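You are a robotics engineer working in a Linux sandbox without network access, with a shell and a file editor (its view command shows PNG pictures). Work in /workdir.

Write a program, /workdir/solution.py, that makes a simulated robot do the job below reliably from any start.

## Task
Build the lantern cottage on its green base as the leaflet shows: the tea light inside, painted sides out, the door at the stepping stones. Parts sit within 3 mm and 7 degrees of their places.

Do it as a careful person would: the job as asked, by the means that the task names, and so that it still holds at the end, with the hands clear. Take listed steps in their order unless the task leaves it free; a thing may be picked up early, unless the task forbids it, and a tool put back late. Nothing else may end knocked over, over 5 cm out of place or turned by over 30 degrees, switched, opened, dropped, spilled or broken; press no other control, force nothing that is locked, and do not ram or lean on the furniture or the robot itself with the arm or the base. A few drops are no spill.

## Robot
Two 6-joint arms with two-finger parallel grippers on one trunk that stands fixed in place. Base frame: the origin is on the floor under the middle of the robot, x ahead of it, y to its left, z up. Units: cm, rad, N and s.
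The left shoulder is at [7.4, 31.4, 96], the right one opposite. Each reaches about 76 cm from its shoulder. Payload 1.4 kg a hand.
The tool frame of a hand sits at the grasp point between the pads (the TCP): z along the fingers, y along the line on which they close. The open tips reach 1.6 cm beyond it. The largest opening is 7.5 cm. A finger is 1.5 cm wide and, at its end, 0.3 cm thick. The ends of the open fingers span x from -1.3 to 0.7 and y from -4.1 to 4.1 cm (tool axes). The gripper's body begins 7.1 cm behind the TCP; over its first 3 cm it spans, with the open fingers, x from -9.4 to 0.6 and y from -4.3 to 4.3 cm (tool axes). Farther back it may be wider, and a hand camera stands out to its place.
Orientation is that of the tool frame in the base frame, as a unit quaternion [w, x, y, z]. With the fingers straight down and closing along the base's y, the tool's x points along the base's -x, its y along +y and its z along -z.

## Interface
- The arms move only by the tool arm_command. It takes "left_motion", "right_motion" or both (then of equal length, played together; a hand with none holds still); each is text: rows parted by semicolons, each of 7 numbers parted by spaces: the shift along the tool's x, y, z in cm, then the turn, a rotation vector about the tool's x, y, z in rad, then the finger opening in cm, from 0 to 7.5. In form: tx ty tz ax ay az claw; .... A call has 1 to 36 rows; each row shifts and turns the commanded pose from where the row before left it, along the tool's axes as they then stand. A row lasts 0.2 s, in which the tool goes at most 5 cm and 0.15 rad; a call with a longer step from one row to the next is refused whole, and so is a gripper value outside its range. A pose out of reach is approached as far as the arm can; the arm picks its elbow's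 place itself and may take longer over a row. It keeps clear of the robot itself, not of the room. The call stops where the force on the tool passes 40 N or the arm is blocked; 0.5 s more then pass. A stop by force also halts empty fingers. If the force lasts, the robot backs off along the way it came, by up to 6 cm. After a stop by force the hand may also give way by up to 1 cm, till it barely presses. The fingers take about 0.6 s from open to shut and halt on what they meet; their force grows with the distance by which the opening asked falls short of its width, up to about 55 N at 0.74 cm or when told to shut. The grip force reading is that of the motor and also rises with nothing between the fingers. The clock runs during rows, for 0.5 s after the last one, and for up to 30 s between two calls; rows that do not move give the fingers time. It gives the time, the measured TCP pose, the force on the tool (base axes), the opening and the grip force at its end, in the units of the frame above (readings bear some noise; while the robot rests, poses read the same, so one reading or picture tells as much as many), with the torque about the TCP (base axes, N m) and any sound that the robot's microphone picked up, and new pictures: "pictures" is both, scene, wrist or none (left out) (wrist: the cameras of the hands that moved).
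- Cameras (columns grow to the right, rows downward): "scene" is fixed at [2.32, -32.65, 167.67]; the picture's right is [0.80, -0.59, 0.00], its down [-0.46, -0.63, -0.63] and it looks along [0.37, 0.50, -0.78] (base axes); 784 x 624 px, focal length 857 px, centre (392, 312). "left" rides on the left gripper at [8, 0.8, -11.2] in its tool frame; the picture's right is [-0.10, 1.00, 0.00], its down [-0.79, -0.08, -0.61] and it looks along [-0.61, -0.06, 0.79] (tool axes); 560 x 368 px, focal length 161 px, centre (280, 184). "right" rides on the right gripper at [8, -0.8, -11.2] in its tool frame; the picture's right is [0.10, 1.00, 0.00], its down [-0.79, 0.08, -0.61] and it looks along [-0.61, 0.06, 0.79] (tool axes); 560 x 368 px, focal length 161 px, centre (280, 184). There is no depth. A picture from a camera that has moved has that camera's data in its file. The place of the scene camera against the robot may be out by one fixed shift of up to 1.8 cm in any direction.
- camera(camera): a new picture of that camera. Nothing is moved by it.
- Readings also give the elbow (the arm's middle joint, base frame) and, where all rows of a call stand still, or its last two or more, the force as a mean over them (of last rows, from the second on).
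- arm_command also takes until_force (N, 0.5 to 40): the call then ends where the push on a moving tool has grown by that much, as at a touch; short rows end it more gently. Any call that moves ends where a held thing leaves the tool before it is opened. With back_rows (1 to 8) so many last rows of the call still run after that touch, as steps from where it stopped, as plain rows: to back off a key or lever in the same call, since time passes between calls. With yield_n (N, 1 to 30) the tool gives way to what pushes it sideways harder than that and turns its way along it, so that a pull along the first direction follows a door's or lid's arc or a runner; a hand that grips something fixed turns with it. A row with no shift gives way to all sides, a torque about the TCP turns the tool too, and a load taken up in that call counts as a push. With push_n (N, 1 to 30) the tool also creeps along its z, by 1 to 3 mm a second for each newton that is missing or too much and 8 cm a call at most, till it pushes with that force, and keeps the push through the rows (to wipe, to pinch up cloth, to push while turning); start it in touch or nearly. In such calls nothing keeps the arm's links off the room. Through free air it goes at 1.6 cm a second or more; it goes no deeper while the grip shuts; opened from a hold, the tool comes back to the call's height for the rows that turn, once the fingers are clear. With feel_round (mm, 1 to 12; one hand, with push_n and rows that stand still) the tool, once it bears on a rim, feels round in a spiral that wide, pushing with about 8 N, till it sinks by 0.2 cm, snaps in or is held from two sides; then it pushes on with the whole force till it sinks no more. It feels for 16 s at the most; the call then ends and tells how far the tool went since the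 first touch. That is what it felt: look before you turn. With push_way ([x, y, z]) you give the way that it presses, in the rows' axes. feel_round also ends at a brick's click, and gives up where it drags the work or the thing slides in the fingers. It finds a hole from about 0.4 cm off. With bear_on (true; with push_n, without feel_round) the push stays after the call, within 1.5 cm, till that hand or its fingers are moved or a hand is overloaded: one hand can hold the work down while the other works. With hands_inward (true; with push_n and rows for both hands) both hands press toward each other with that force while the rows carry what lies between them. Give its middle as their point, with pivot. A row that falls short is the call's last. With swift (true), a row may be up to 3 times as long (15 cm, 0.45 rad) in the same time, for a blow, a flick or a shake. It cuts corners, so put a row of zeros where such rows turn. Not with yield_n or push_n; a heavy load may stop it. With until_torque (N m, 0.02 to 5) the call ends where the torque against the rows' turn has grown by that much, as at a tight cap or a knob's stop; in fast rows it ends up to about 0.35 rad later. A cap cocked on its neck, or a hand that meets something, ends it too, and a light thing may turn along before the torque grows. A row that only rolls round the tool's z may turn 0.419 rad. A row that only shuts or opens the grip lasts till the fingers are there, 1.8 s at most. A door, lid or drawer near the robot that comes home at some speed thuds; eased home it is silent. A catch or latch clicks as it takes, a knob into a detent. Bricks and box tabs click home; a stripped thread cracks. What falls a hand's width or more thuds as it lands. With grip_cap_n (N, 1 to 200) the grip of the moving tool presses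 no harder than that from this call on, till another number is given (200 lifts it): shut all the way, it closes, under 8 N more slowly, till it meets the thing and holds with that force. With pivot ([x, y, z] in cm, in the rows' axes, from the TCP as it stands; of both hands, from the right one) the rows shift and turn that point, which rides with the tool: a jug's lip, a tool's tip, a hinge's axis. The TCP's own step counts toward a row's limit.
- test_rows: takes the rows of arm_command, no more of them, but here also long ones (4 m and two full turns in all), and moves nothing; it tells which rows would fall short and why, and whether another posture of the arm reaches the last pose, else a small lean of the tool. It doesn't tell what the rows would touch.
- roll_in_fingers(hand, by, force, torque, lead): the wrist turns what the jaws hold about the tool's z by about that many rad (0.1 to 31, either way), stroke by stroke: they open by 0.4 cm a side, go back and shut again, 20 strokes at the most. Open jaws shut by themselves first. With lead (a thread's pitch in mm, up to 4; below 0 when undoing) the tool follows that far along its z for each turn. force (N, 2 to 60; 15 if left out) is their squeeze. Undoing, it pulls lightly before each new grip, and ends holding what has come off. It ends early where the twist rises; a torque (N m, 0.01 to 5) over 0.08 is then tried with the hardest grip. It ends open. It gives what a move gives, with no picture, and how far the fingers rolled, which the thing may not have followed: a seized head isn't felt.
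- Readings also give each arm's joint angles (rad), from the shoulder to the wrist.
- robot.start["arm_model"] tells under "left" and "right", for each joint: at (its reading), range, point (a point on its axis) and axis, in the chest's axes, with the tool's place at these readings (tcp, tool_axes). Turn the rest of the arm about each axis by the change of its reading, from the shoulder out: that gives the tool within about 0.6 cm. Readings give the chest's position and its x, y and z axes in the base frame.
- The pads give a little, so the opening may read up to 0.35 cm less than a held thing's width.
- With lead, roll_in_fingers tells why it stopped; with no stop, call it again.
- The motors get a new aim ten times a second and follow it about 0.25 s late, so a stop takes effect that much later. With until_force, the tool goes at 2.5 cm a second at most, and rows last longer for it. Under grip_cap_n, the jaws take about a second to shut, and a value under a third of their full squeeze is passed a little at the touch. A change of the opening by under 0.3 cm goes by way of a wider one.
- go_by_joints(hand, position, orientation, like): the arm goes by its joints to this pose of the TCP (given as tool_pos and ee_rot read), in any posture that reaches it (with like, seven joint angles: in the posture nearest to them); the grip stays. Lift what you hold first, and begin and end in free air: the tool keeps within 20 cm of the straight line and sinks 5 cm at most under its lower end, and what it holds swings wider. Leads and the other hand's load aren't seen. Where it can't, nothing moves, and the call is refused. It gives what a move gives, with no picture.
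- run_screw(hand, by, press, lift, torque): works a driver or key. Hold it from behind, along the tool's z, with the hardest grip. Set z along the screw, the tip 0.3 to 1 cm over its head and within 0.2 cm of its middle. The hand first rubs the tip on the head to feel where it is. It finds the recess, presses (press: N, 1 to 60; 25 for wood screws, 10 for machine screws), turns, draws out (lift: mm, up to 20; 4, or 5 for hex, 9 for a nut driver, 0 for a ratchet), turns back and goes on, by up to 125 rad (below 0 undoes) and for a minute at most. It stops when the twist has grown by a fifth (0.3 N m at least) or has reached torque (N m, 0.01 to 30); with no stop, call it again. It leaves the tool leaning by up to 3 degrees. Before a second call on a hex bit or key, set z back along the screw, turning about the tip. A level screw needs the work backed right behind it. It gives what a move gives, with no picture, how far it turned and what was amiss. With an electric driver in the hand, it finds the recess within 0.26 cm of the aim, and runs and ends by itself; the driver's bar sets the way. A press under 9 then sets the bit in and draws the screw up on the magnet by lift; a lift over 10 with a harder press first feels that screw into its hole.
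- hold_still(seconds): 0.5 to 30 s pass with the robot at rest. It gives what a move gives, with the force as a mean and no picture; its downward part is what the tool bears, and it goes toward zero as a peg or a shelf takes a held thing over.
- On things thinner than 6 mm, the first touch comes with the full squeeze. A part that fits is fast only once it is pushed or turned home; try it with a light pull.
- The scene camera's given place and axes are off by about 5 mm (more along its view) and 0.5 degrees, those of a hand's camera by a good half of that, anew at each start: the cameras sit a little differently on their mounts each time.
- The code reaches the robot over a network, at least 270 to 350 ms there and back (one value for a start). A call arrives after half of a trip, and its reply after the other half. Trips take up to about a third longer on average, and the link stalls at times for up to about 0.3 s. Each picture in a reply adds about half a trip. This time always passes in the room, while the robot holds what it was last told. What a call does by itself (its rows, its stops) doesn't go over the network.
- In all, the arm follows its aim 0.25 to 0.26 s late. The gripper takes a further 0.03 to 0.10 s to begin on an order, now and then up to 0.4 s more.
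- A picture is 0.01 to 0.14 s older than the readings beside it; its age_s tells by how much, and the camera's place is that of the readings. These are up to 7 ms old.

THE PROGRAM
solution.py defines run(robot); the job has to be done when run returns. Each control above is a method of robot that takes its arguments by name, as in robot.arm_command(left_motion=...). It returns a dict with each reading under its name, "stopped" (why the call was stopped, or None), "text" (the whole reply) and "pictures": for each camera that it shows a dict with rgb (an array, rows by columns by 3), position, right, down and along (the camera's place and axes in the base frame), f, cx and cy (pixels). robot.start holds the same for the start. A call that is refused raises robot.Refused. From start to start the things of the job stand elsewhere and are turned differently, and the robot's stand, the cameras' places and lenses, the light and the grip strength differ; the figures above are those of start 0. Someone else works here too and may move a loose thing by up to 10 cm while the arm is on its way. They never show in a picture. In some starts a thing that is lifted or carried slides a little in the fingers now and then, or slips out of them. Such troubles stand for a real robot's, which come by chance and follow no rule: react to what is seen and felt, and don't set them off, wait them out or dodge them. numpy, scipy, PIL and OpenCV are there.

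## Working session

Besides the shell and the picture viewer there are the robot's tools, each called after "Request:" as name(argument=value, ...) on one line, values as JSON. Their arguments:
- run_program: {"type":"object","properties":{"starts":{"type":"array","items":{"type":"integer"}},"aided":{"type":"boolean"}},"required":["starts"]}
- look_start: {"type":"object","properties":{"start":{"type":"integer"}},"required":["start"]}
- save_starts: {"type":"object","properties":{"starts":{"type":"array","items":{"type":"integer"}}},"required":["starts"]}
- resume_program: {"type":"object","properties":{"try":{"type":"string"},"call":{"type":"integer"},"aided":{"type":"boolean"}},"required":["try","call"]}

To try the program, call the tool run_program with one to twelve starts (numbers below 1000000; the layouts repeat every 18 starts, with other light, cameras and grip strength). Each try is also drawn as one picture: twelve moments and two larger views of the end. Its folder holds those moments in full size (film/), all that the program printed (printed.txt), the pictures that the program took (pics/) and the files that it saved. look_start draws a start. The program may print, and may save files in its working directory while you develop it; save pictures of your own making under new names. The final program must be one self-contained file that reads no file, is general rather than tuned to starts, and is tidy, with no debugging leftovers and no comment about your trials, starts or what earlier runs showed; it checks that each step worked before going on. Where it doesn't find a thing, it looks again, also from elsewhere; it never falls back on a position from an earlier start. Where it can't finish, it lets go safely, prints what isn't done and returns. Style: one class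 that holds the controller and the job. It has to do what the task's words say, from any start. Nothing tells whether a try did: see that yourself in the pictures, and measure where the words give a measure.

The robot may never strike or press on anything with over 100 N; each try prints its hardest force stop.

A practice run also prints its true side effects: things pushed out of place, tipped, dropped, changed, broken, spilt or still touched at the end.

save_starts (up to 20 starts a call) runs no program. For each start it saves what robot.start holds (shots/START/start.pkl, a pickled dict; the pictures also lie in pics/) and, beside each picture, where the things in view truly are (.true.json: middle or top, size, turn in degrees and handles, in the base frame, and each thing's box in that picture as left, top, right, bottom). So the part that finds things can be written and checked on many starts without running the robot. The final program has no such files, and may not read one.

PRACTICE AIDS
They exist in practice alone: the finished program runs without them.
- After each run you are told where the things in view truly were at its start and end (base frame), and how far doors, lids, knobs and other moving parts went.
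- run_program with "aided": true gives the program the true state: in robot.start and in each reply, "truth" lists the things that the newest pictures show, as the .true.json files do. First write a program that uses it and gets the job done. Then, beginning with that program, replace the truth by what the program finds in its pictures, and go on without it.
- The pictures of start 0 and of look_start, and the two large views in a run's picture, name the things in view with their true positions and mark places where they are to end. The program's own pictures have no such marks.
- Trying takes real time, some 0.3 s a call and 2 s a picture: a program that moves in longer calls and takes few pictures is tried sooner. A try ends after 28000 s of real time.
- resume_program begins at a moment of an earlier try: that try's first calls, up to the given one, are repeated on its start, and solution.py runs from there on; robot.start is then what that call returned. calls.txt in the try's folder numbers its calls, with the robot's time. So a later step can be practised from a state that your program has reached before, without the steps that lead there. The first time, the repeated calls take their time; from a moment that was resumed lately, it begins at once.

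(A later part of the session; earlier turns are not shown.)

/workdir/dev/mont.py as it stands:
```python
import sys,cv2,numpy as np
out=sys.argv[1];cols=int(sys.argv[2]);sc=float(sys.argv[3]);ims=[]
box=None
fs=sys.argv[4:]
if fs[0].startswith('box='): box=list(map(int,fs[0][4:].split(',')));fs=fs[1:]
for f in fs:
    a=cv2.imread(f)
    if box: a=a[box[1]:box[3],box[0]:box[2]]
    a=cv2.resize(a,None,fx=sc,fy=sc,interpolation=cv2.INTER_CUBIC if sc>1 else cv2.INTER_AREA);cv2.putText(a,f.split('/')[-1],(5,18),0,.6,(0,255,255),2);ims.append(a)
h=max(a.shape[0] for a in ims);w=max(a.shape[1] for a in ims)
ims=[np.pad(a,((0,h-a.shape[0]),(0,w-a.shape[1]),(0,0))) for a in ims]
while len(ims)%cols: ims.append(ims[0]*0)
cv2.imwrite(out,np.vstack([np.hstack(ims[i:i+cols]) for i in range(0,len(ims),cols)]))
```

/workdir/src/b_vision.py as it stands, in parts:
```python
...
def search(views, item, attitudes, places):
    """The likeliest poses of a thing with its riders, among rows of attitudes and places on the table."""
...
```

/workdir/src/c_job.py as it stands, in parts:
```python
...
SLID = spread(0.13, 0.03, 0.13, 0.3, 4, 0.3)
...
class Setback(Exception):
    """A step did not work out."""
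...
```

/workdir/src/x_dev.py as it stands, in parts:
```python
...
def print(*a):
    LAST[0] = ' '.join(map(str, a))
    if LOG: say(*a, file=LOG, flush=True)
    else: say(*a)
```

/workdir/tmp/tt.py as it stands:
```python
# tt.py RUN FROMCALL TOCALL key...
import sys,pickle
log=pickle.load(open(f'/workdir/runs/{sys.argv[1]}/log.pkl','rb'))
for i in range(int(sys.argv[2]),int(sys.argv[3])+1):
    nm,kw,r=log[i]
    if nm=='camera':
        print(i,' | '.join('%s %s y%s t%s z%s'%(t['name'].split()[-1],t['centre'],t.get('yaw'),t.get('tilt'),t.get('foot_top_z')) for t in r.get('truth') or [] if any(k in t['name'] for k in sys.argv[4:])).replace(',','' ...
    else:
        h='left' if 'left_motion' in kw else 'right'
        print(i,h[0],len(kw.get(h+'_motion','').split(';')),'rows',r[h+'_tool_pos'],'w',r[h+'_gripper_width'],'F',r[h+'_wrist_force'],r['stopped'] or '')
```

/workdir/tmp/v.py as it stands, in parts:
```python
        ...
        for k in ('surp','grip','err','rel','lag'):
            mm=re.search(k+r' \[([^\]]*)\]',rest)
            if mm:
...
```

Request:
run_program(starts=[36,47,48,49,50,51,52,53,54,55,58,60], aided=true)

```text
start 36: the program ran to its end; ended at 493 s after 229 calls; force stops 0; side effects: none; picture: runs/018_start36/film.png
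truly, at the start (base frame, cm): cottage base middle [44.3, 15.6, 76.1], turned 101.0 degrees; door gable middle [56.1, 36.3, 80.0], turned -80.0 degrees; cottage wall middle [49.2, 35.1, 77.7], turned -80.0 degrees; window gable middle [54.5, -2.1, 80.0], turned -87.0 degrees; cottage wall middle [47.5, -2.4, 77.7], turned -87.0 degrees; cottage roof middle [43.2, 53.2, 78.5], turned -67.0 degrees; chimney middle [62.2, -0.5, 75.4], turned 0.0 degrees; electric tea light middle [38.0, -7.1, 75.8], turned 29.0 degrees; door lever middle [13.9, 72.2, 102.1], turned to -0.0 degrees (shut 0.0, open 40.0); slotted stand middle [52.6, 35.7, 74.8], turned -80.0 degrees; door middle [-15.0, 72.2, 99.9], turned to 0.0 degrees (shut 0.0, open 100.0)
truly, at the end (base frame, cm): cottage base middle [44.3, 15.6, 76.1], turned 101.0 degrees; door gable middle [47.9, 14.3, 80.5], turned 101.0 degrees; cottage wall middle [42.8, 17.1, 78.2], turned -169.0 degrees; window gable middle [39.2, 12.6, 80.5], turned -79.0 degrees; cottage wall middle [44.2, 9.6, 78.2], turned 11.0 degrees; cottage roof middle [43.6, 13.5, 84.3], turned 101.0 degrees; chimney middle [40.1, 12.9, 89.0], turned 14.0 degrees; slotted stand middle [52.6, 35.7, 74.8], turned -79.0 degrees; door lever middle [13.9, 72.2, 102.1], turned to -0.0 degrees (shut 0.0, open 40.0)
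truly, parts that move: door lever turns from 0 (shut) to 40 (open) degrees: -0 at the start, -0 to -0 on the way, -0 at the end; door turns from 0 (shut) to 100 (open) degrees: 0 at the start, 0 to 0 on the way, 0 at the end
The cottage is built. TL ok | WG ok | SW ok | FW x ok | DG ok | R T ok | ! the chimney is not to be seen. | C ok wall 891 cpu 93

start 47: the program ran to its end; ended at 418 s after 203 calls; force stops 0; side effects: none; picture: runs/018_start47/film.png
truly, at the start (base frame, cm): cottage base middle [48.2, 17.7, 76.1], turned -85.0 degrees; door gable middle [53.5, 34.9, 80.0], turned -102.0 degrees; cottage wall middle [46.7, 36.4, 77.7], turned -102.0 degrees; window gable middle [52.9, -3.1, 80.0], turned -106.0 degrees; cottage wall middle [46.2, -1.2, 77.7], turned -106.0 degrees; cottage roof middle [32.6, 37.1, 78.5], turned -15.0 degrees; chimney middle [36.4, 2.1, 75.4], turned -142.0 degrees; electric tea light middle [27.5, 22.4, 75.8], turned -146.0 degrees; slotted stand middle [49.5, -2.2, 74.8], turned -106.0 degrees; slotted stand middle [50.1, 35.6, 74.8], turned -102.0 degrees; leaflet middle [70.4, 20.7, 87.3], turned -94.0 degrees
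truly, at the end (base frame, cm): cottage base middle [48.2, 17.7, 76.1], turned -85.0 degrees; door gable middle [44.9, 19.5, 80.5], turned -84.0 degrees; window gable middle [53.7, 20.2, 80.5], turned 95.0 degrees; cottage wall middle [49.7, 16.0, 78.2], turned 5.0 degrees; cottage roof middle [49.2, 19.8, 84.3], turned -85.0 degrees; chimney middle [52.7, 20.1, 89.0], turned -176.0 degrees; slotted stand middle [50.0, 35.7, 74.8], turned -102.0 degrees
truly, parts that move: door lever turns from 0 (shut) to 40 (open) degrees: -0 at the start, -0 to -0 on the way, -0 at the end
The cottage is built. TL ok | WG T ok | FW ok | SW ok | DG ok | R ok | C ok wall 840 cpu 88

start 48: the program ran to its end; ended at 383 s after 185 calls; force stops 0; side effects: none; picture: runs/018_start48/film.png
truly, at the start (base frame, cm): cottage base middle [43.5, 14.9, 76.1], turned 178.0 degrees; door gable middle [55.8, 35.4, 80.0], turned -70.0 degrees; cottage wall middle [49.2, 33.0, 77.7], turned -70.0 degrees; window gable middle [54.0, -11.5, 80.0], turned -83.0 degrees; cottage wall middle [47.1, -12.4, 77.7], turned -83.0 degrees; cottage roof middle [44.5, 52.9, 78.5], turned -105.0 degrees; chimney middle [34.9, 1.3, 75.4], turned 60.0 degrees; electric tea light middle [39.1, -8.6, 75.8], turned 16.0 degrees; slotted stand middle [52.5, 34.2, 74.8], turned -70.0 degrees; slotted stand middle [50.5, -12.0, 74.8], turned -83.0 degrees
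truly, at the end (base frame, cm): cottage base middle [43.5, 14.9, 76.1], turned 178.0 degrees; door gable middle [45.6, 18.0, 80.5], turned 178.0 degrees; window gable middle [45.3, 9.2, 80.5], turned -2.0 degrees; cottage wall middle [41.6, 13.7, 78.2], turned -92.0 degrees; cottage roof middle [45.5, 13.7, 84.3], turned 178.0 degrees; chimney middle [45.4, 10.2, 89.0], turned -2.0 degrees; slotted stand middle [52.4, 34.2, 74.8], turned -70.0 degrees; slotted stand middle [50.2, -11.7, 74.8], turned -82.0 degrees
The cottage is built. TL ok | WG ok | SW ok | FW ok | DG ok | R ok | C ok wall 803 cpu 82

start 49: the program ran to its end; ended at 472 s after 217 calls; force stops 0; side effects: none; picture: runs/018_start49/film.png
truly, at the start (base frame, cm): cottage base middle [53.6, 11.3, 76.1], turned -87.0 degrees; door gable middle [56.2, 34.3, 80.0], turned -97.0 degrees; cottage wall middle [49.2, 35.1, 77.7], turned -97.0 degrees; window gable middle [59.3, -10.9, 80.0], turned -91.0 degrees; cottage wall middle [52.3, -10.8, 77.7], turned -91.0 degrees; cottage roof middle [37.9, 45.0, 78.5], turned -161.0 degrees; chimney middle [37.4, 3.2, 75.4], turned -25.0 degrees; electric tea light middle [41.1, -15.1, 75.8], turned -125.0 degrees; slotted stand middle [52.7, 34.7, 74.8], turned -97.0 degrees
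truly, at the end (base frame, cm): cottage base middle [53.6, 11.3, 76.1], turned -87.0 degrees; door gable middle [50.3, 13.2, 80.5], turned -87.0 degrees; window gable middle [59.2, 13.7, 80.5], turned 93.0 degrees; cottage wall middle [55.0, 9.6, 78.2], turned 3.0 degrees; cottage roof middle [54.7, 13.4, 84.3], turned -87.0 degrees; chimney middle [58.2, 13.6, 89.1], turned 94.0 degrees; slotted stand middle [52.5, 34.8, 74.8], turned -97.0 degrees
truly, parts that move: door lever turns from 0 (shut) to 40 (open) degrees: -0 at the start, -0 to -0 on the way, -0 at the end
The cottage is built. ! the tea light is not where it was. | TL high ok | WG T ok | SW ok | FW ok | DG ok | R ok | C ok wall 908 cpu 94

start 50: the program ran to its end; ended at 420 s after 202 calls; force stops 0; side effects: none; picture: runs/018_start50/film.png
truly, at the start (base frame, cm): cottage base middle [48.6, 9.4, 76.1], turned 176.0 degrees; door gable middle [53.5, 28.4, 80.0], turned -113.0 degrees; cottage wall middle [47.1, 31.1, 77.7], turned -113.0 degrees; window gable middle [55.9, -10.6, 80.0], turned -110.0 degrees; cottage wall middle [49.3, -8.3, 77.7], turned -110.0 degrees; cottage roof middle [59.0, 48.4, 78.5], turned -69.0 degrees; chimney middle [35.5, -8.8, 75.4], turned 39.0 degrees; electric tea light middle [43.9, -24.6, 75.8], turned 18.0 degrees; slotted stand middle [50.3, 29.8, 74.8], turned -113.0 degrees; slotted stand middle [52.6, -9.4, 74.8], turned -110.0 degrees
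truly, at the end (base frame, cm): cottage base middle [48.6, 9.4, 76.1], turned 176.0 degrees; door gable middle [50.9, 12.5, 80.5], turned 176.0 degrees; window gable middle [50.3, 3.6, 80.5], turned -4.0 degrees; cottage wall middle [46.8, 8.2, 78.2], turned -94.0 degrees; cottage roof middle [50.6, 8.1, 84.3], turned 176.0 degrees; chimney middle [50.4, 4.6, 89.0], turned 86.0 degrees; slotted stand middle [50.2, 29.8, 74.8], turned -113.0 degrees; slotted stand middle [52.6, -9.5, 74.8], turned -111.0 degrees
truly, parts that move: door lever turns from 0 (shut) to 40 (open) degrees: -0 at the start, -0 to -0 on the way, -0 at the end
The cottage is built. TL ok | WG T ok | SW ok | FW ok | DG ok | R ok | C ok wall 852 cpu 87

start 51: the program ran to its end; ended at 451 s after 225 calls; force stops 0; side effects: none; picture: runs/018_start51/film.png
truly, at the start (base frame, cm): cottage base middle [43.6, -5.8, 76.1], turned 89.0 degrees; door gable middle [57.1, 10.8, 80.0], turned -89.0 degrees; cottage wall middle [50.1, 10.7, 77.7], turned -89.0 degrees; window gable middle [56.2, -24.8, 80.0], turned -91.0 degrees; cottage wall middle [49.2, -24.6, 77.7], turned -91.0 degrees; cottage roof middle [39.2, 17.6, 78.5], turned -155.0 degrees; chimney middle [38.0, -19.5, 75.4], turned 6.0 degrees; electric tea light middle [31.3, -30.6, 75.8], turned -68.0 degrees; slotted stand middle [52.7, -24.7, 74.8], turned -91.0 degrees; slotted stand middle [53.6, 10.7, 74.8], turned -89.0 degrees
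truly, at the end (base frame, cm): cottage base middle [43.5, -5.8, 76.1], turned 89.0 degrees; door gable middle [46.8, -7.8, 80.5], turned 89.0 degrees; cottage wall middle [42.3, -11.6, 78.2], turned -1.0 degrees; window gable middle [37.9, -7.6, 80.5], turned -91.0 degrees; cottage wall middle [42.4, -3.9, 78.2], turned 179.0 degrees; cottage roof middle [42.3, -7.7, 84.3], turned 89.0 degrees; chimney middle [38.8, -7.6, 89.0], turned -2.0 degrees; electric tea light middle [42.4, -7.9, 77.0], turned -71.0 degrees; slotted stand middle [52.7, -24.7, 74.8], turned -91.0 degrees; slotted stand middle [53.3, 10.8, 74.8], turned -90.0 degrees
truly, parts that move: door lever turns from 0 (shut) to 40 (open) degrees: -0 at the start, -0 to -0 on the way, -0 at the end
The cottage is built. TL ok | WG ok | FW ok | SW x ok | DG T ok | R high ok | C ok wall 902 cpu 98

start 52: the program ran to its end; ended at 602 s after 298 calls; force stops 0; side effects: lc roof is still touched; picture: runs/018_start52/film.png
truly, at the start (base frame, cm): cottage base middle [48.6, 5.3, 76.1], turned -23.0 degrees; door gable middle [55.3, 27.0, 80.0], turned -95.0 degrees; cottage wall middle [48.4, 27.6, 77.7], turned -95.0 degrees; window gable middle [56.4, -17.2, 80.0], turned -118.0 degrees; cottage wall middle [50.2, -13.9, 77.7], turned -118.0 degrees; cottage roof middle [38.6, 42.7, 78.5], turned -36.0 degrees; chimney middle [40.6, -11.3, 75.4], turned 26.0 degrees; electric tea light middle [31.9, -2.6, 75.8], turned -119.0 degrees; slotted stand middle [51.8, 27.3, 74.8], turned -95.0 degrees; slotted stand middle [53.3, -15.5, 74.8], turned -118.0 degrees
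truly, at the end (base frame, cm): cottage base middle [48.7, 5.4, 76.1], turned -24.0 degrees; door gable middle [45.5, 3.3, 80.5], turned -24.0 degrees; cottage wall middle [43.9, 8.9, 78.2], turned -114.0 degrees; window gable middle [49.1, 11.4, 80.5], turned 156.0 degrees; cottage wall middle [50.8, 5.8, 78.2], turned 66.0 degrees; cottage roof middle [26.2, 35.4, 95.1], turned -78.0 degrees; chimney middle [40.6, -11.3, 75.4], turned 26.0 degrees; door lever middle [8.9, 62.2, 102.1], turned to -0.0 degrees (shut 0.0, open 40.0); slotted stand middle [51.7, 27.3, 74.8], turned -95.0 degrees; slotted stand middle [52.7, -15.4, 74.8], turned -117.0 degrees
truly, parts that move: door lever turns from 0 (shut) to 40 (open) degrees: -0 at the start, -0 to -0 on the way, -0 at the end
Not in place: roof, chimney. TL ok | WG ~ ok UNSEATED ok | FW x x x T ~ ok | SW T ~ ok | DG ok | R high high high | ! the roof is out of reach. the roof is out of reach. the roof is out of reach. the roof is out of reach. the roof is out of reach. the roof is out of reach. the roof is out of reach. the roof is out of reach. the roof is out of reach. the roof is out of reach. the roof is out of reach. the roof is out of reach. the roof is out of reach. the roof is out of reach. the roof is out of reach. the roof is out of re wall 1103 cpu 125

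start 53: the program ran to its end; ended at 537 s after 256 calls; force stops 0; side effects: none; picture: runs/018_start53/film.png
truly, at the start (base frame, cm): cottage base middle [44.3, 15.1, 76.1], turned 94.0 degrees; door gable middle [61.0, 39.9, 80.0], turned -90.0 degrees; cottage wall middle [54.0, 40.0, 77.7], turned -90.0 degrees; window gable middle [59.4, -4.3, 80.0], turned -96.0 degrees; cottage wall middle [52.5, -3.6, 77.7], turned -96.0 degrees; cottage roof middle [53.1, 56.5, 78.5], turned 176.0 degrees; chimney middle [40.3, -13.8, 75.4], turned 5.0 degrees; electric tea light middle [39.6, -3.7, 75.8], turned 119.0 degrees; slotted stand middle [56.0, -4.0, 74.8], turned -96.0 degrees; door middle [-15.0, 72.2, 99.9], turned to 0.0 degrees (shut 0.0, open 100.0); slotted stand middle [57.5, 40.0, 74.8], turned -90.0 degrees
truly, at the end (base frame, cm): cottage base middle [44.3, 15.1, 76.1], turned 94.0 degrees; door gable middle [47.7, 13.4, 80.5], turned 94.0 degrees; cottage wall middle [43.5, 9.2, 78.2], turned 4.0 degrees; window gable middle [38.8, 12.7, 80.5], turned -86.0 degrees; cottage roof middle [43.3, 13.1, 84.3], turned 94.0 degrees; chimney middle [39.7, 12.9, 89.0], turned 95.0 degrees; electric tea light middle [43.2, 13.1, 77.0], turned 65.0 degrees; door lever middle [13.9, 72.2, 102.1], turned to -0.0 degrees (shut 0.0, open 40.0); slotted stand middle [57.0, 39.9, 74.8], turned -90.0 degrees
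truly, parts that move: door turns from 0 (shut) to 100 (open) degrees: 0 at the start, 0 to 0 on the way, 0 at the end; door lever turns from 0 (shut) to 40 (open) degrees: -0 at the start, -0 to -0 on the way, -0 at the end
The cottage is built. TL ok | ! the window gable slid down as it was lifted. | WG ~ ~ x x x T ok | SW ~ ok | FW ~ ok | DG ~ ok | R ok | C ok wall 966 cpu 98

start 54: the program ran to its end; ended at 243 s after 75 calls; force stops 0; side effects: none; picture: runs/018_start54/film.png
truly, at the start (base frame, cm): cottage base middle [44.3, 15.6, 76.1], turned 101.0 degrees; door gable middle [56.1, 36.3, 80.0], turned -80.0 degrees; cottage wall middle [49.2, 35.1, 77.7], turned -80.0 degrees; window gable middle [54.5, -2.1, 80.0], turned -87.0 degrees; cottage wall middle [47.5, -2.4, 77.7], turned -87.0 degrees; cottage roof middle [43.2, 53.2, 78.5], turned -67.0 degrees; chimney middle [62.2, -0.5, 75.4], turned 0.0 degrees; electric tea light middle [38.0, -7.1, 75.8], turned 29.0 degrees; slotted stand middle [52.6, 35.7, 74.8], turned -80.0 degrees; slotted stand middle [51.0, -2.2, 74.8], turned -87.0 degrees
truly, at the end (base frame, cm): cottage base middle [44.3, 15.6, 76.1], turned 101.0 degrees; door gable middle [56.1, 36.3, 80.0], turned -80.0 degrees; cottage wall middle [49.2, 35.1, 77.7], turned -80.0 degrees; window gable middle [45.8, 7.0, 78.3], turned -148.0 degrees; cottage wall middle [46.4, -2.5, 77.7], turned -88.0 degrees; cottage roof middle [43.2, 53.2, 78.5], turned -67.0 degrees; chimney middle [62.2, -0.5, 75.4], turned 0.0 degrees; electric tea light middle [43.6, 13.4, 77.0], turned -171.0 degrees; slotted stand middle [52.6, 35.7, 74.8], turned -80.0 degrees; door lever middle [13.9, 72.2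, 102.1], turned to -0.0 degrees (shut 0.0, open 40.0)
truly, parts that move: door lever turns from 0 (shut) to 40 (open) degrees: -0 at the start, -0 to -0 on the way, -0 at the end
Not in place: window gable, first wall, second wall, door gable, roof, chimney. TL ok | ! the window gable slipped out of the fingers. the window gable is out of reach. the window gable is out of reach. the window gable is out of reach. the window gable is out of reach. the window gable is out of reach. the window gable is out of reach. the window gable is out of reach. the window gable is out of reach. the window gable is out of reach. the window gable is out of reach. the window gable is out of reach. the window gable is out of reach. the window gable is out of reach. the wall 526 cpu 77

start 55: the program ran to its end; ended at 573 s after 290 calls; force stops 0; side effects: none; picture: runs/018_start55/film.png
truly, at the start (base frame, cm): cottage base middle [54.1, 2.1, 76.1], turned -102.0 degrees; door gable middle [55.2, 22.0, 80.0], turned -111.0 degrees; cottage wall middle [48.7, 24.5, 77.7], turned -111.0 degrees; window gable middle [61.8, -19.2, 80.0], turned -97.0 degrees; cottage wall middle [54.8, -18.3, 77.7], turned -97.0 degrees; cottage roof middle [50.2, 44.4, 78.5], turned -68.0 degrees; chimney middle [40.2, -0.8, 75.4], turned -42.0 degrees; electric tea light middle [44.0, -17.3, 75.8], turned -74.0 degrees; slotted stand middle [52.0, 23.3, 74.8], turned -111.0 degrees
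truly, at the end (base frame, cm): cottage base middle [54.1, 2.1, 76.1], turned -102.0 degrees; door gable middle [51.4, 4.7, 80.5], turned -102.0 degrees; cottage wall middle [54.9, 0.1, 78.2], turned -12.0 degrees; window gable middle [60.1, 2.8, 80.5], turned 78.0 degrees; cottage roof middle [55.6, 3.8, 84.3], turned -102.0 degrees; chimney middle [59.2, 3.0, 89.1], turned -13.0 degrees; slotted stand middle [51.8, 23.3, 74.8], turned -112.0 degrees; slotted stand middle [57.9, -18.7, 74.8], turned -97.0 degrees
truly, parts that move: door lever turns from 0 (shut) to 40 (open) degrees: -0 at the start, -0 to -0 on the way, -0 at the end
The cottage is built. TL high x high T ok | WG T ~ x ok | FW ~ ok | SW ok | DG ok | R ok | C ~ ok wall 1057 cpu 119

start 58: the program ran to its end; ended at 547 s after 255 calls; force stops 0; side effects: none; picture: runs/018_start58/film.png
truly, at the start (base frame, cm): cottage base middle [53.7, 8.5, 76.1], turned -86.0 degrees; door gable middle [56.7, 25.1, 80.0], turned -90.0 degrees; cottage wall middle [49.7, 25.0, 77.7], turned -90.0 degrees; window gable middle [54.0, -14.9, 80.0], turned -127.0 degrees; cottage wall middle [48.4, -10.7, 77.7], turned -127.0 degrees; cottage roof middle [62.0, 41.9, 78.5], turned -174.0 degrees; chimney middle [62.5, -23.9, 75.4], turned 97.0 degrees; electric tea light middle [52.3, -30.8, 75.8], turned 31.0 degrees; door lever middle [13.9, 62.2, 102.1], turned to -0.0 degrees (shut 0.0, open 40.0); slotted stand middle [51.2, -12.8, 74.8], turned -127.0 degrees; door middle [-15.0, 62.2, 99.9], turned to 0.0 degrees (shut 0.0, open 100.0); slotted stand middle [53.2, 25.0, 74.8], turned -90.0 degrees
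truly, at the end (base frame, cm): cottage base middle [53.7, 8.5, 76.1], turned -86.0 degrees; door gable middle [50.4, 10.3, 80.5], turned -85.0 degrees; cottage wall middle [55.1, 6.8, 78.2], turned 4.0 degrees; window gable middle [59.2, 10.9, 80.5], turned 94.0 degrees; cottage roof middle [54.6, 10.6, 84.3], turned -86.0 degrees; chimney middle [58.2, 10.8, 89.1], turned 96.0 degrees; electric tea light middle [54.7, 10.6, 77.0], turned 71.0 degrees; door lever middle [13.9, 62.2, 102.1], turned to -0.0 degrees (shut 0.0, open 40.0); slotted stand middle [52.7, 25.0, 74.8], turned -89.0 degrees; slotted stand middle [51.6, -13.1, 74.8], turned -128.0 degrees
truly, parts that move: door lever turns from 0 (shut) to 40 (open) degrees: -0 at the start, -0 to -0 on the way, -0 at the end; door turns from 0 (shut) to 100 (open) degrees: 0 at the start, 0 to 0 on the way, 0 at the end
The cottage is built. C T ok | TL T ok | WG T ok | ! the window gable slid down as it was lifted. | SW ok | FW ok | DG ok | R ~ ok wall 950 cpu 110

start 60: the program ran to its end; ended at 686 s after 353 calls; force stops 0; side effects: none; picture: runs/018_start60/film.png
truly, at the start (base frame, cm): cottage base middle [55.7, 7.6, 76.1], turned -8.0 degrees; door gable middle [57.3, 26.4, 80.0], turned -86.0 degrees; cottage wall middle [50.3, 26.0, 77.7], turned -86.0 degrees; window gable middle [59.1, -10.9, 80.0], turned -87.0 degrees; cottage wall middle [52.1, -11.2, 77.7], turned -87.0 degrees; cottage roof middle [45.9, 45.7, 78.5], turned -146.0 degrees; chimney middle [54.6, -21.8, 75.4], turned -105.0 degrees; electric tea light middle [38.7, -8.5, 75.8], turned 24.0 degrees; door lever middle [13.9, 62.2, 102.1], turned to -0.0 degrees (shut 0.0, open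 40.0); slotted stand middle [53.8, 26.2, 74.8], turned -86.0 degrees; door middle [-15.0, 62.2, 99.9], turned to 0.0 degrees (shut 0.0, open 100.0)
truly, at the end (base frame, cm): cottage base middle [55.7, 7.6, 76.1], turned -9.0 degrees; door gable middle [53.2, 4.7, 80.5], turned -9.0 degrees; window gable middle [54.6, 13.4, 80.5], turned 171.0 degrees; cottage wall middle [50.1, 9.7, 78.2], turned -99.0 degrees; cottage roof middle [53.9, 9.0, 84.3], turned -9.0 degrees; chimney middle [54.4, 12.5, 89.1], turned -10.0 degrees; door lever middle [13.9, 62.2, 102.1], turned to -0.0 degrees (shut 0.0, open 40.0); slotted stand middle [53.6, 26.2, 74.8], turned -87.0 degrees
truly, parts that move: door lever turns from 0 (shut) to 40 (open) degrees: -0 at the start, -0 to -0 on the way, -0 at the end; door turns from 0 (shut) to 100 (open) degrees: 0 at the start, 0 to 0 on the way, 0 at the end
The cottage is built. TL high high high T ok | WG ~ high ok | FW ok | SW high x high T ok | DG ok | R ok | C T ok wall 1216 cpu 134
```

```bash
cd /workdir && grep -n "PICK roof" runs/018_start52/dev.txt; python tmp/v.py 018_start52 100 140 grtp | cut -c1-150 | awk '!/out of reach/ || n++<1' | head -60
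```

```text
218:PICK roof left c247
 100 c235 g[-.03 -.01 .41 0.1 1.5 -0.1] r[-1.1 -1.7 4.0 9.9 -4.2 0.9]
 101 c237 g[-.03 -.00 .42 0.1 1.5 -0.1] r[-.54 -.94 1.8 10.0 -3.1 0.3]
 102 c239 g[-.03 -.00 .41 0.1 1.5 -0.1] r[-.48 -.49 1.4 10.1 -3.0 -0.1]
 103 c241 g[-.03 -.00 .41 0.0 1.6 -0.1] r[-.10 .31 .31 9.5 -4.2 0.3]
   caught True looks 1
 104 c244 g[-.03 -.01 .42 0.0 1.6 -0.1] r[-.08 .06 .31 0.3 -0.6 -0.1]
   sunk True
  T (45.4 3.4 81.3 -24 2 75.8 86.7)
RESULT DG seated
  T (45.5 3.3 80.5 -24 0 75.2 85.8)
 plan roof left 3.2 way 0 give [0. 0. 0.] grasp [0.   0.   7.95] [ 0.  0. -1.] 0.1s
PICK roof left c247
   fresh [-0.07 0.00 -0.09 0.00 -0.09 0.00]
 109 c256 g[-.19 .01 -.21 0.2 0.0 0.0]
   width 1.37
 plan roof left 2.1 way 0 give [0. 0. 0.] grasp [ 0.01 -0.19  7.74] [-0.  0. -1.] 0.0s
PLACE roof left way 0 c256
 110 c258 g[-.19 -.00 -.20 0.1 -0.0 -0.2] r[-.15 .47 3.6 1.2 0.1 0.6]
 111 c260 g[-.17 -.01 -.20 0.1 -0.0 -0.1] r[-.11 .17 1.7 0.1 0.6 -0.1]
 112 c262 g[-.17 -.00 -.19 0.0 0.0 -0.2] r[-.12 .06 .91 -0.2 0.8 -0.1]
 113 c264 g[-.17 -.01 -.20 0.1 -0.0 -0.1] r[-.13 -.07 .91 -0.1 0.6 -0.3]
 114 c266 g[-.17 .00 -.20 0.1 -0.0 -0.1] r[-.06 -.05 .69 -0.3 -0.5 -0.0]
   sunk False
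  T (47.2 7.2 84.9 -24 1 80.4 89.5)
 115 c269 g[-.17 .01 -.20 0.1 -0.0 -0.1] r[-.22 -.31 4.6 0.1 -1.1 -0.1]
RESULT roof held
  T (47.1 7.1 88.8 -24 0 84.3 93.4)
 plan roof left 2.6 way 0 give [0. 0. 0.] grasp [ 0.01 -0.17  7.75] [-0. -0. -1.] 0.0s
PLACE roof left way 0 c269
 116 c271 g[-.18 .01 -.20 0.1 0.0 -0.1] r[-.07 .01 4.0 0.3 -0.4 0.1]
 117 c273 g[-.17 .00 -.20 0.1 -0.0 -0.1] r[-.06 .17 1.7 -0.0 0.7 -0.1]
 118 c275 g[-.19 .01 -.20 0.1 0.1 -0.2] r[-.20 -.03 1.0 -0.2 0.1 -0.0]
 119 c277 g[-.16 .00 -.20 0.1 -0.1 -0.2] r[-.14 -.08 1.1 0.1 -0.0 -0.2]
 120 c279 g[-.16 .01 -.19 0.1 -0.1 -0.2] r[.06 -.12 1.2 -0.0 0.0 -0.1]
 121 c281 g[-.17 .01 -.20 0.1 -0.1 -0.1] r[-.06 -.10 .90 -0.4 0.4 -0.2]
 122 c283 g[-.17 .02 -.20 0.1 -0.1 -0.1] r[-.08 -.02 .71 -0.2 -0.6 -0.2]
   sunk False
  T (47.2 7.2 84.9 -24 1 80.4 89.5)
 123 c286 g[-.18 -.00 -.20 0.1 0.0 -0.2] r[-.25 -.28 4.5 -0.2 -1.0 -0.5]
RESULT roof held
  T (47.1 7.1 88.8 -24 1 84.2 93.3)
 plan roof left 2.7 way 1 give [0. 0. 0.] grasp [-0.   -0.18  7.75] [-0.  0. -1.] 0.0s
PLACE roof left way 1 c286
 124 c288 g[-.18 -.00 -.20 0.0 0.0 -0.2] r[.05 .09 4.0 0.3 -0.3 0.3]
 125 c290 g[-.18 .00 -.20 0.0 0.0 -0.2] r[-.18 .15 1.9 -0.1 0.3 -0.2]
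 126 c292 g[-.16 .00 -.19 0.1 -0.2 -0.2] r[.01 -.05 1.1 -0.1 0.1 0.0]
 127 c294 g[-.17 .02 -.20 0.1 -0.1 -0.2] r[-.05 -.01 .70 -0.3 -0.4 -0.0]
   sunk False
  T (47.2 7.1 84.9 -24 0 80.4 89.5)
 128 c297 g[-.18 .01 -.20 0.0 -0.1 -0.2] r[-.21 -.20 4.1 -0.2 -0.8 0.3]
RESULT roof held
  T (47.2 7.1 88.4 -24 1 83.8 92.9)
 plan roof left 206.5 way None give [0. 0. 0.] grasp [ 0.01 -0.18  7.75] [-0. -0. -1.] 0.3s
Setback: the roof is out of reach.
 plan roof left 206.5 way None give [0. 0. 0.] grasp [ 0.01 -0.18  7.75] [-0. -0. -1.] 0.3s
 plan roof left 206.5 way None give [0. 0. 0.] grasp [ 0.01 -0.18  7.75] [-0. -0. -1.] 0.3s
 plan roof left 206.5 way None give [0. 0. 0.] grasp [ 0.01 -0.18  7.75] [-0. -0. -1.] 0.3s
 plan roof left 206.5 way None give [0. 0. 0.] grasp [ 0.01 -0.18  7.75] [-0. -0. -1.] 0.3s
 plan roof left 206.5 way None give [0. 0. 0.] grasp [ 0.01 -0.18  7.75] [-0. -0. -1.] 0.3s
 plan roof left 206.5 way None give [0. 0. 0.] grasp [ 0.01 -0.18  7.75] [-0. -0. -1.] 0.3s
```

```bash
cd /workdir && python tmp/v.py 018_start54 18 40 gtp | cut -c1-150 | head -32; python tmp/tt.py 018_start54 55 74 window | cut -c1-150
```

```text
RESULT TL seated
  T (43.6 13.4 77 -171 0 75.2 78.9)
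 plan WG right 1.4 way 0 give [5. 0. 0.] grasp [0.  0.  7.2] [-0.64  0.   -0.77] 0.4s
PICK WG right c48
   fresh [0.97 0.00 1.32 0.00 -0.50 0.00]
 22 c58 g[.74 .01 1.1 -0.3 -0.5 0.5]
   width 1.17
 plan WG right 0.0 way 0 give [0. 0. 0.] grasp [ 0.13 -0.    8.53] [-0.64  0.01 -0.77] 0.0s
PLACE WG right way 0 c58
   STOPPED stopped in row 9 (right hand): the held thing left the tool; the commanded pose is now the measured one
Setback: the WG slipped out of the fingers.
   find WG () {'fallen': True} none
 23 c62 LOST WG
   find WG () {'fallen': True} none
 24 c65 LOST WG
   find WG () {'fallen': True} none
 25 c68 LOST WG
   find WG's stand (13,) {} none
   find WG () {'fallen': True} none
 26 c71 LOST WG
   find WG () {'fallen': True} merit 1 at [54.22 13.57 74.61] moved [-0.54 15.75 -0.12 20.32 -88.09 18.24]
 plan WG left 144.1 way 3 give [-10.   0.   0.] grasp [0.  0.  8.3] [ 0.  0. -1.] 1.3s
Setback: the WG is out of reach.
 plan WG left 145.1 way 3 give [-10.   0.   0.] grasp [0.  0.  8.3] [ 0.  0. -1.] 1.5s
Setback: the WG is out of reach.
 plan WG left 144.8 way 3 give [-10.   0.   0.] grasp [0.  0.  8.3] [ 0.  0. -1.] 1.6s
Setback: the WG is out of reach.
 plan WG left 144.7 way 3 give [-10.   0.   0.] grasp [0.  0.  8.3] [ 0.  0. -1.] 1.7s
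Setback: the WG is out of reach.
 plan WG left 145.1 way 3 give [-10.   0.   0.] grasp [0.  0.  8.3] [ 0.  0. -1.] 1.6s
Setback: the WG is out of reach.
 plan WG left 145.3 way 3 give [-10.   0.   0.] grasp [0.  0.  8.3] [ 0.  0. -1.] 1.2s
55 gable [54.5 -2.1 80.0] y-87.0 t0 z[74.7 85.3]
56 r 1 rows [53.73, -2.58, 82.45] w 1.17 F [-0.5, -0.8, 0.3] 
57 r 5 rows [53.28, -2.88, 85.4] w 1.17 F [-4.3, -1.1, -2.3] 
58 gable [53.5 -2.2 81.2] y-88.0 t3 z[75.9 86.5]
59 r 15 rows [47.89, 5.1, 98.72] w 0.0 F [0.1, -0.1, 0.6] stopped in row 9 (right hand): the held thing left the tool; the commanded pose is now the m
60 r 1 rows [47.88, 5.12, 98.71] w 2.5 F [-0.4, -0.9, 0.9] 
61 r 16 rows [35.82, -2.18, 96.04] w 2.5 F [0.9, 0.4, -0.4] 
62 gable [45.8 7.0 78.3] y-148.0 t110 z[74.5 82.1]
63 r 19 rows [26.07, -35.77, 98.74] w 2.5 F [1.2, -0.3, 0.1] 
64 l 19 rows [36.19, 1.45, 96.13] w 5.28 F [0.0, -0.7, 0.0] 
65 gable [45.8 7.0 78.3] y-148.0 t110 z[74.5 82.1]
66 l 20 rows [25.43, 35.59, 98.07] w 5.28 F [-0.4, -0.4, -0.7] 
67 r 15 rows [48.3, -16.04, 99.88] w 2.5 F [-0.3, -1.2, 0.0] 
68 gable [45.8 7.0 78.3] y-148.0 t110 z[74.5 82.1]
69 r 15 rows [26.22, -36.02, 98.54] w 2.5 F [0.2, 0.9, -0.5] 
70 l 15 rows [47.9, 15.68, 100.16] w 5.28 F [-2.3, 0.0, -0.8] 
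71 gable [45.8 7.0 78.3] y-148.0 t110 z[74.5 82.1]
72 l 15 rows [25.55, 35.63, 98.09] w 5.28 F [1.2, -0.5, 1.4] 
73 r 8 rows [32.12, -22.05, 98.13] w 2.5 F [-1.2, -1.1, -0.4] 
74 gable [45.8 7.0 78.3] y-148.0 t110 z[74.5 82.1]
```

```bash
cd /workdir && python - <<'E'
import glob,re,numpy as np
small=[];big=[]
for f in sorted(glob.glob('runs/01[4578]*/dev.txt')):
    L=open(f).read().split('\n'); part=''
    for i,l in enumerate(L):
        m=re.match(r'(PICK|PLACE) (.*?) (left|right)',l)
        if m: part=m[2]
        m=re.match(r'   (fresh|SLID) \[(.*)\]',l)
        if m:
            v=np.array(m[2].split(),float); d=np.hypot(v[0],v[2])
            if d>.62: big.append('%s %s %s %.2f ang %.0f -> %s'%(f[6:-8].replace('start',''),part,m[1],d,v[4],next((x[9:50] for x in L[i:i+9] if x.startswith('Setback')),'')))
            else: small.append((m[1]=='fresh',d))
        if 'slipped out' in l: big.append('%s %s OUT  %s'%(f[6:-8].replace('start',''),part,L[i-1][:40]))
print('\n'.join(big)); s=np.array(small)
print('fresh',np.histogram(s[s[:,0]==1,1],np.arange(0,.71,.1))[0],'later',np.histogram(s[s[:,0]==0,1],np.arange(0,.71,.1))[0])
E
python dev/mont.py tmp/m1.jpg 2 0.6 runs/018_start52/look113.jpg runs/018_start52/look114.jpg runs/018_start52/look104.jpg runs/018_start52/look105.jpg; python tmp/tt.py 018_start52 247 247 gable wall | cut -c1-400;  python tmp/tt.py 018_start52 264 266 gable wall roof| cut -c1-500
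```

```text
14_13 window gable SLID 0.64 ang -1 -> the right hand doesn't get to its aim.
14_13 window gable SLID 1.10 ang -3 -> the right hand doesn't get to its aim.
14_16 second wall SLID 0.65 ang -7 -> 
14_16 roof OUT     STOPPED stopped in row 1 (left hand):
15_13 second wall fresh 1.41 ang -0 -> 
15_28 roof OUT     STOPPED stopped in row 6 (left hand):
17_26 door gable fresh 1.65 ang 0 -> the door gable slid down as it was lifted
17_40 door gable fresh 1.09 ang -0 -> 
17_41 window gable fresh 1.93 ang -2 -> the window gable slid down as it was lift
18_52 window gable SLID 0.63 ang -6 -> 
18_53 window gable fresh 2.49 ang 1 -> the window gable slid down as it was lift
18_54 window gable fresh 1.64 ang -0 -> the window gable slipped out of the finge
18_54 window gable OUT     STOPPED stopped in row 9 (right hand)
18_58 window gable fresh 3.12 ang 6 -> the window gable slid down as it was lift
18_58 roof fresh 0.62 ang 12 -> 
fresh [290  71  10   1   1   0   1] later [4 8 8 9 3 6 1]
247 gable [45.5 3.3 80.5] y-24.0 t0 z[75.2 85.8] | wall [43.9 8.9 78.2] y-114.0 t0 z[75.2 81.3] | gable [49.1 11.4 80.5] y156.0 t0 z[75.2 85.8] | wall [50.8 5.8 78.2] y66.0 t0 z[75.2 81.3]
264 gable [45.5 3.3 80.5] y-24.0 t0 z[75.2 85.8] | wall [43.9 8.9 78.2] y-114.0 t0 z[75.2 81.3] | gable [49.1 11.4 80.5] y156.0 t0 z[75.2 85.8] | wall [50.8 5.8 78.2] y66.0 t0 z[75.2 81.3] | roof [47.2 7.2 85.2] y-24.0 t1 z[80.6 89.7]
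265 l 7 rows [46.95, 6.79, 88.32] w 1.37 F [1.9, -0.4, 2.9] 
266 gable [45.5 3.3 80.5] y-24.0 t0 z[75.2 85.8] | wall [43.9 8.9 78.2] y-114.0 t0 z[75.2 81.3] | gable [49.1 11.4 80.5] y156.0 t0 z[75.2 85.8] | wall [50.8 5.8 78.2] y66.0 t0 z[75.2 81.3] | roof [47.2 7.2 84.9] y-24.0 t1 z[80.4 89.5]
```

View /workdir/tmp/m1.jpg

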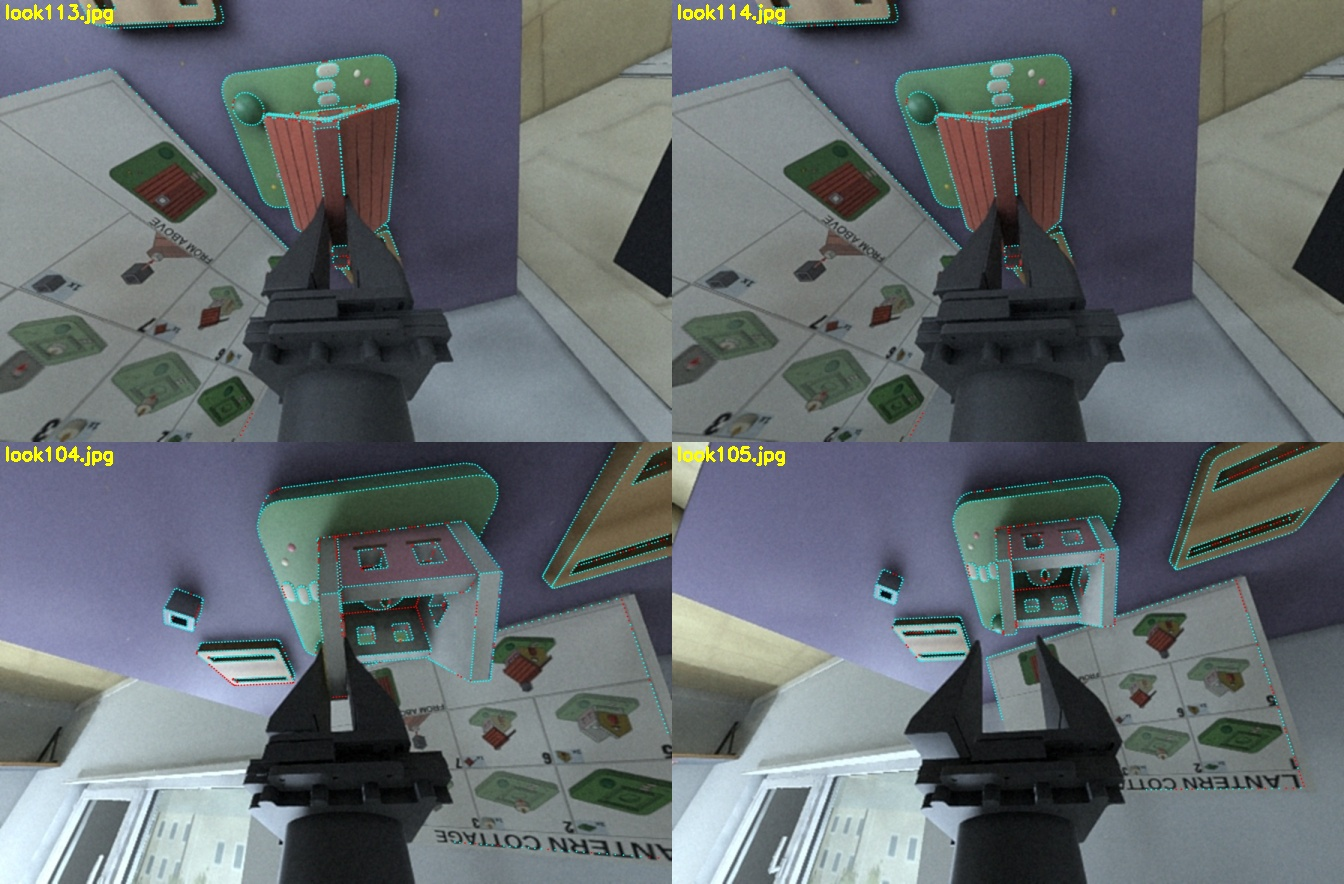

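```bash
cd /workdir && cat > tmp/att.py <<'E'
# one line per placement attempt: att.py RUN PART
import sys,re
txt=open(f'/workdir/runs/{sys.argv[1]}/dev.txt').read()
for m in re.finditer(r'PLACE (%s) (\w+) way (\w+) c(\d+)\n(.*?)(RESULT[^\n]*|Setback[^\n]*)'%sys.argv[2],txt,re.S):
    if m[3]=='None': print('table'); continue
    body=re.split(r'   (?:caught False|sunk)',m[5])[0]; looks=re.findall(r'look (\d+) .*',body); L=re.findall(r'look \d+ .*',body)
    f=lambda k,l:(re.search(k+r' \[([^\]]*)\]',l) or [0,''])[1].replace('0.','.')
    print(m[2],'way',m[3],'looks',looks[0],looks[-1],'grip',f('grip',L[-1]),'| err',f('err',L[-1]),m[6][-8:]); print('     rel',f('rel',L[-2]),'>',f('rel',L[-1]),'| lag',f('lag',L[-1])[:16])
E
python tmp/att.py 018_start52 "first wall"; echo; python tmp/att.py 018_start53 "window gable"; echo; python tmp/att.py 018_start60 "second wall"; echo; python tmp/att.py 018_start60 "tea light"; echo; python tmp/att.py 018_start55 "tea light"
```

```text
right way 0 looks 32 38 grip .27 -.02 .31 .17 1.43 -.35 | err .12 .01 -.62 -.22 all held
     rel -.58 -.63 1.27 11.84 -2.01 -2.11 > -.61 -.57 1.19 11.81 -2.50 -2.19 | lag -.60 1.66 -.44 3
right way 3 looks 40 46 grip .28 -.03 .33 .15 1.48 -.33 | err .12 -.09 -.67 -.16 all held
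     rel -.65 .16 .80 -13.04 -2.68 -.57 > -.64 .15 .78 -12.99 -2.70 -.49 | lag 1.32 .84 -.05 1.
right way 0 looks 48 54 grip .28 -.03 .32 .09 1.39 -.29 | err .01 -.03 -.54 -.26 all held
     rel -.57 -.65 1.23 11.99 -2.10 -1.87 > -.58 -.63 1.22 11.96 -2.13 -1.83 | lag -.68 1.73 -.46 2
table
right way 1 looks 89 93 grip .13 .01 .27 .13 -.43 .03 | err -.00 .01 .01 -.04 l seated
     rel .05 -.06 .25 11.72 .18 -.11 > .08 .00 .05 4.73 -.07 -.15 | lag .11 -.17 -.37 -.

right way 0 looks 24 27 grip -.20 .00 .26 -.02 -8.22 .01 | err .30 -.24 .11 -1.05 ble held
     rel -.63 -.63 1.19 9.89 -3.73 1.99 > .47 .09 .48 1.69 -3.25 1.73 | lag -.33 -.00 -.18 -
right way 6 looks 29 32 grip -.18 .00 .25 -.04 -8.08 .03 | err .18 -.12 .22 -.04 ble held
     rel -.51 -.50 1.22 9.68 3.13 -1.73 > .52 .42 .54 1.22 3.37 -1.74 | lag -.13 -.10 -.17 -
right way 0 looks 34 38 grip -.20 .00 .26 -.10 -8.21 .10 | err .36 -.20 .07 -1.05 ble held
     rel -.77 -.45 1.05 9.50 -3.69 1.99 > .49 .09 .57 1.88 -3.29 1.65 | lag -.30 .01 -.22 -.
table
left way 3 looks 49 55 grip .09 .01 -.04 .03 .14 .04 | err -.10 .07 .07 -.07 e seated
     rel -.00 .17 .62 -1.63 -4.33 -1.27 > .01 .03 -.02 -.47 -.63 .28 | lag .08 .09 -.17 .65

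left way 5 looks 74 79 grip .15 -.00 -.33 -.00 .11 .00 | err -.01 .03 .09 -.01 all held
     rel .07 -.05 .55 -11.56 -.40 -.04 > -.01 .01 .46 -6.37 .08 .27 | lag -.07 .32 -.65 .2
left way 5 looks 81 88 grip .15 .00 -.33 -.00 .11 .00 | err -.00 .07 .11 .05 all held
     rel .12 .34 .77 -1.79 -.43 .05 > .12 .33 .77 -1.77 -.42 .04 | lag -.18 .30 -1.07 .
left way 4 looks 90 94 grip .14 -.00 -.33 .00 .09 -.00 | err -.03 .04 .07 -.12 all held
     rel .06 .02 .69 -11.50 -.40 -.29 > .06 .20 .78 -4.60 .20 .11 | lag .02 .20 -.93 .25
table
right way 4 looks 105 109 grip .18 -.02 -.05 -.02 .37 -.15 | err -.01 -.06 .12 -.03 l seated
     rel .06 -.06 .42 -11.18 -.55 -.42 > .16 -.04 -.00 -4.64 -.13 -.15 | lag -.36 .13 -.23 -.

left way 7 looks 9 13 grip -.04 -.01 .06 .06 .51 .00 | err -.04 -.06 .38 -.30 ght held
     rel .14 .05 .24 .25 1.41 .14 > .26 .51 .61 .68 .77 -.03 | lag -.20 .20 -.68 .3
left way 7 looks 15 19 grip -.04 -.01 .06 .04 .46 -.00 | err -.03 -.06 .39 -.21 ght held
     rel .14 .05 .26 .02 1.70 .11 > .13 .45 .61 .75 .52 -.02 | lag -.25 .16 -.73 .4
left way 7 looks 21 25 grip -.03 -.01 .07 .03 .47 -.00 | err -.08 -.00 .38 -.21 ght held
     rel .13 .05 .21 -.08 1.87 .12 > .11 .42 .61 .23 .60 .20 | lag -.21 .22 -.77 .0
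table
left way 0 looks 36 40 grip -.10 -.01 -.11 -.01 .12 .01 | err -.05 .04 .21 -.21 t seated
     rel .13 -.13 .26 .20 1.30 .02 > .22 -.07 .01 -.44 .48 .03 | lag .02 .07 -.59 .39

left way 8 looks 9 15 grip .22 -.02 -.03 .06 .18 -.03 | err -.03 .08 .26 -.20 ght held
     rel -.17 -.16 .59 -.65 11.65 -.02 > -.34 -.15 .61 -.46 .97 .60 | lag -.31 .31 -.97 .2
left way 9 looks 17 23 grip .23 -.02 -.03 .10 .22 -.07 | err -.07 .03 .58 -.71 ght held
     rel -.05 -.07 .73 .24 11.09 .53 > -.26 -.01 .63 .34 11.44 .55 | lag -.63 .24 -1.07 .
left way 10 looks 25 29 grip .24 -.01 -.02 .05 .24 -.04 | err -.05 -.02 .42 -.29 ght held
     rel -.12 .16 .66 .90 11.20 .92 > .06 .66 .71 .88 .88 .16 | lag -.31 .32 -.98 .4
table
left way 7 looks 40 44 grip .16 -.01 .02 .01 .36 .01 | err .11 .01 .15 -.22 t seated
     rel -.01 -.00 .37 -.71 1.49 -.10 > -.05 -.13 .01 -.30 .19 .40 | lag .00 .25 -.38 .05
```

```bash
cd /workdir && python tmp/v.py 018_start52 20 35 grt | cut -c1-150 | head -32; grep -n "PLACED window" runs/018_start52/dev.txt;  python tmp/tt.py 018_start52 84 86 window | cut -c1-150;  python tmp/tt.py 018_start52 126 130 window | cut -c1-150; python dev/mont.py tmp/m1.jpg 2 0.9 box=300,100,820,520 runs/018_start52/look032.jpg runs/018_start52/look038.jpg
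```

```text
 20 c49 g[.37 .01 .32 0.4 -6.1 -0.3] r[-2.6 -1.0 2.4 -8.9 9.0 1.9]
 21 c51 g[.38 .01 .33 0.4 -6.2 -0.4] r[-.44 -.51 1.2 -9.0 3.2 2.0]
 22 c53 g[.37 .01 .34 0.5 -6.3 -0.5] r[-.84 -1.2 2.0 -10.3 3.4 2.3]
 23 c55 g[.38 .01 .33 0.4 -6.1 -0.3] r[-.61 -.41 1.1 -9.9 3.0 1.6]
 24 c57 g[.37 .01 .33 0.3 -6.2 -0.2] r[.13 .30 .71 -11.0 4.0 1.1]
 25 c59 g[.37 .01 .33 0.3 -6.2 -0.3] r[.05 .22 .64 -11.1 4.2 1.5]
   caught True looks 2
 26 c62 g[.38 -.00 .33 0.2 -6.1 -0.2] r[.06 .00 .18 -6.0 0.2 0.1]
   sunk True
  T (48.7 10.7 80.7 157 6 75.4 86.1)
RESULT WG seated
  T (48.7 10.5 80.5 157 10 75.2 85.8)
PICK W1 right c65
   fresh [0.48 0.00 0.37 0.00 1.77 0.00]
 31 c74 g[.27 -.02 .31 0.4 1.4 -0.4]
   width 1.15
PLACE W1 right way 0 c74
 32 c76 g[.28 -.02 .34 0.2 1.2 -0.2] r[-2.0 -1.4 3.5 9.7 0.3 0.5]
 33 c78 g[.29 -.02 .34 0.3 1.1 -0.3] r[-1.5 -.83 1.7 9.9 -0.1 0.1]
 34 c80 g[.28 -.02 .34 0.2 1.1 -0.3] r[-.62 -.73 1.6 10.3 0.7 0.0]
 35 c82 g[.28 -.02 .34 0.1 1.3 -0.3] r[-.52 -.77 1.4 12.0 -0.7 -1.7]
122:   PLACED window gable False  [-0.18 -0.28 -0.11 7.40 -0.66 -3.11]
84 gable [49.4 12.2 80.5] y157.0 t12 z[75.2 85.8]
85 r 2 rows [43.13, 9.49, 82.64] w 1.15 F [-0.9, -4.9, 1.4] 
86 gable [49.4 12.2 80.5] y157.0 t12 z[75.2 85.8]
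126 r 9 rows [43.26, 9.37, 82.57] w 1.15 F [-0.5, -0.3, -0.7] 
127 r 6 rows [43.28, 9.26, 85.91] w 1.15 F [-0.3, 0.2, -1.7] 
128 gable [49.4 12.2 80.5] y156.0 t12 z[75.2 85.8]
129 r 19 rows [36.08, -4.62, 84.01] w 1.15 F [-1.3, 0.4, -0.7] 
130 gable [49.4 12.2 80.5] y156.0 t12 z[75.2 85.8]
```

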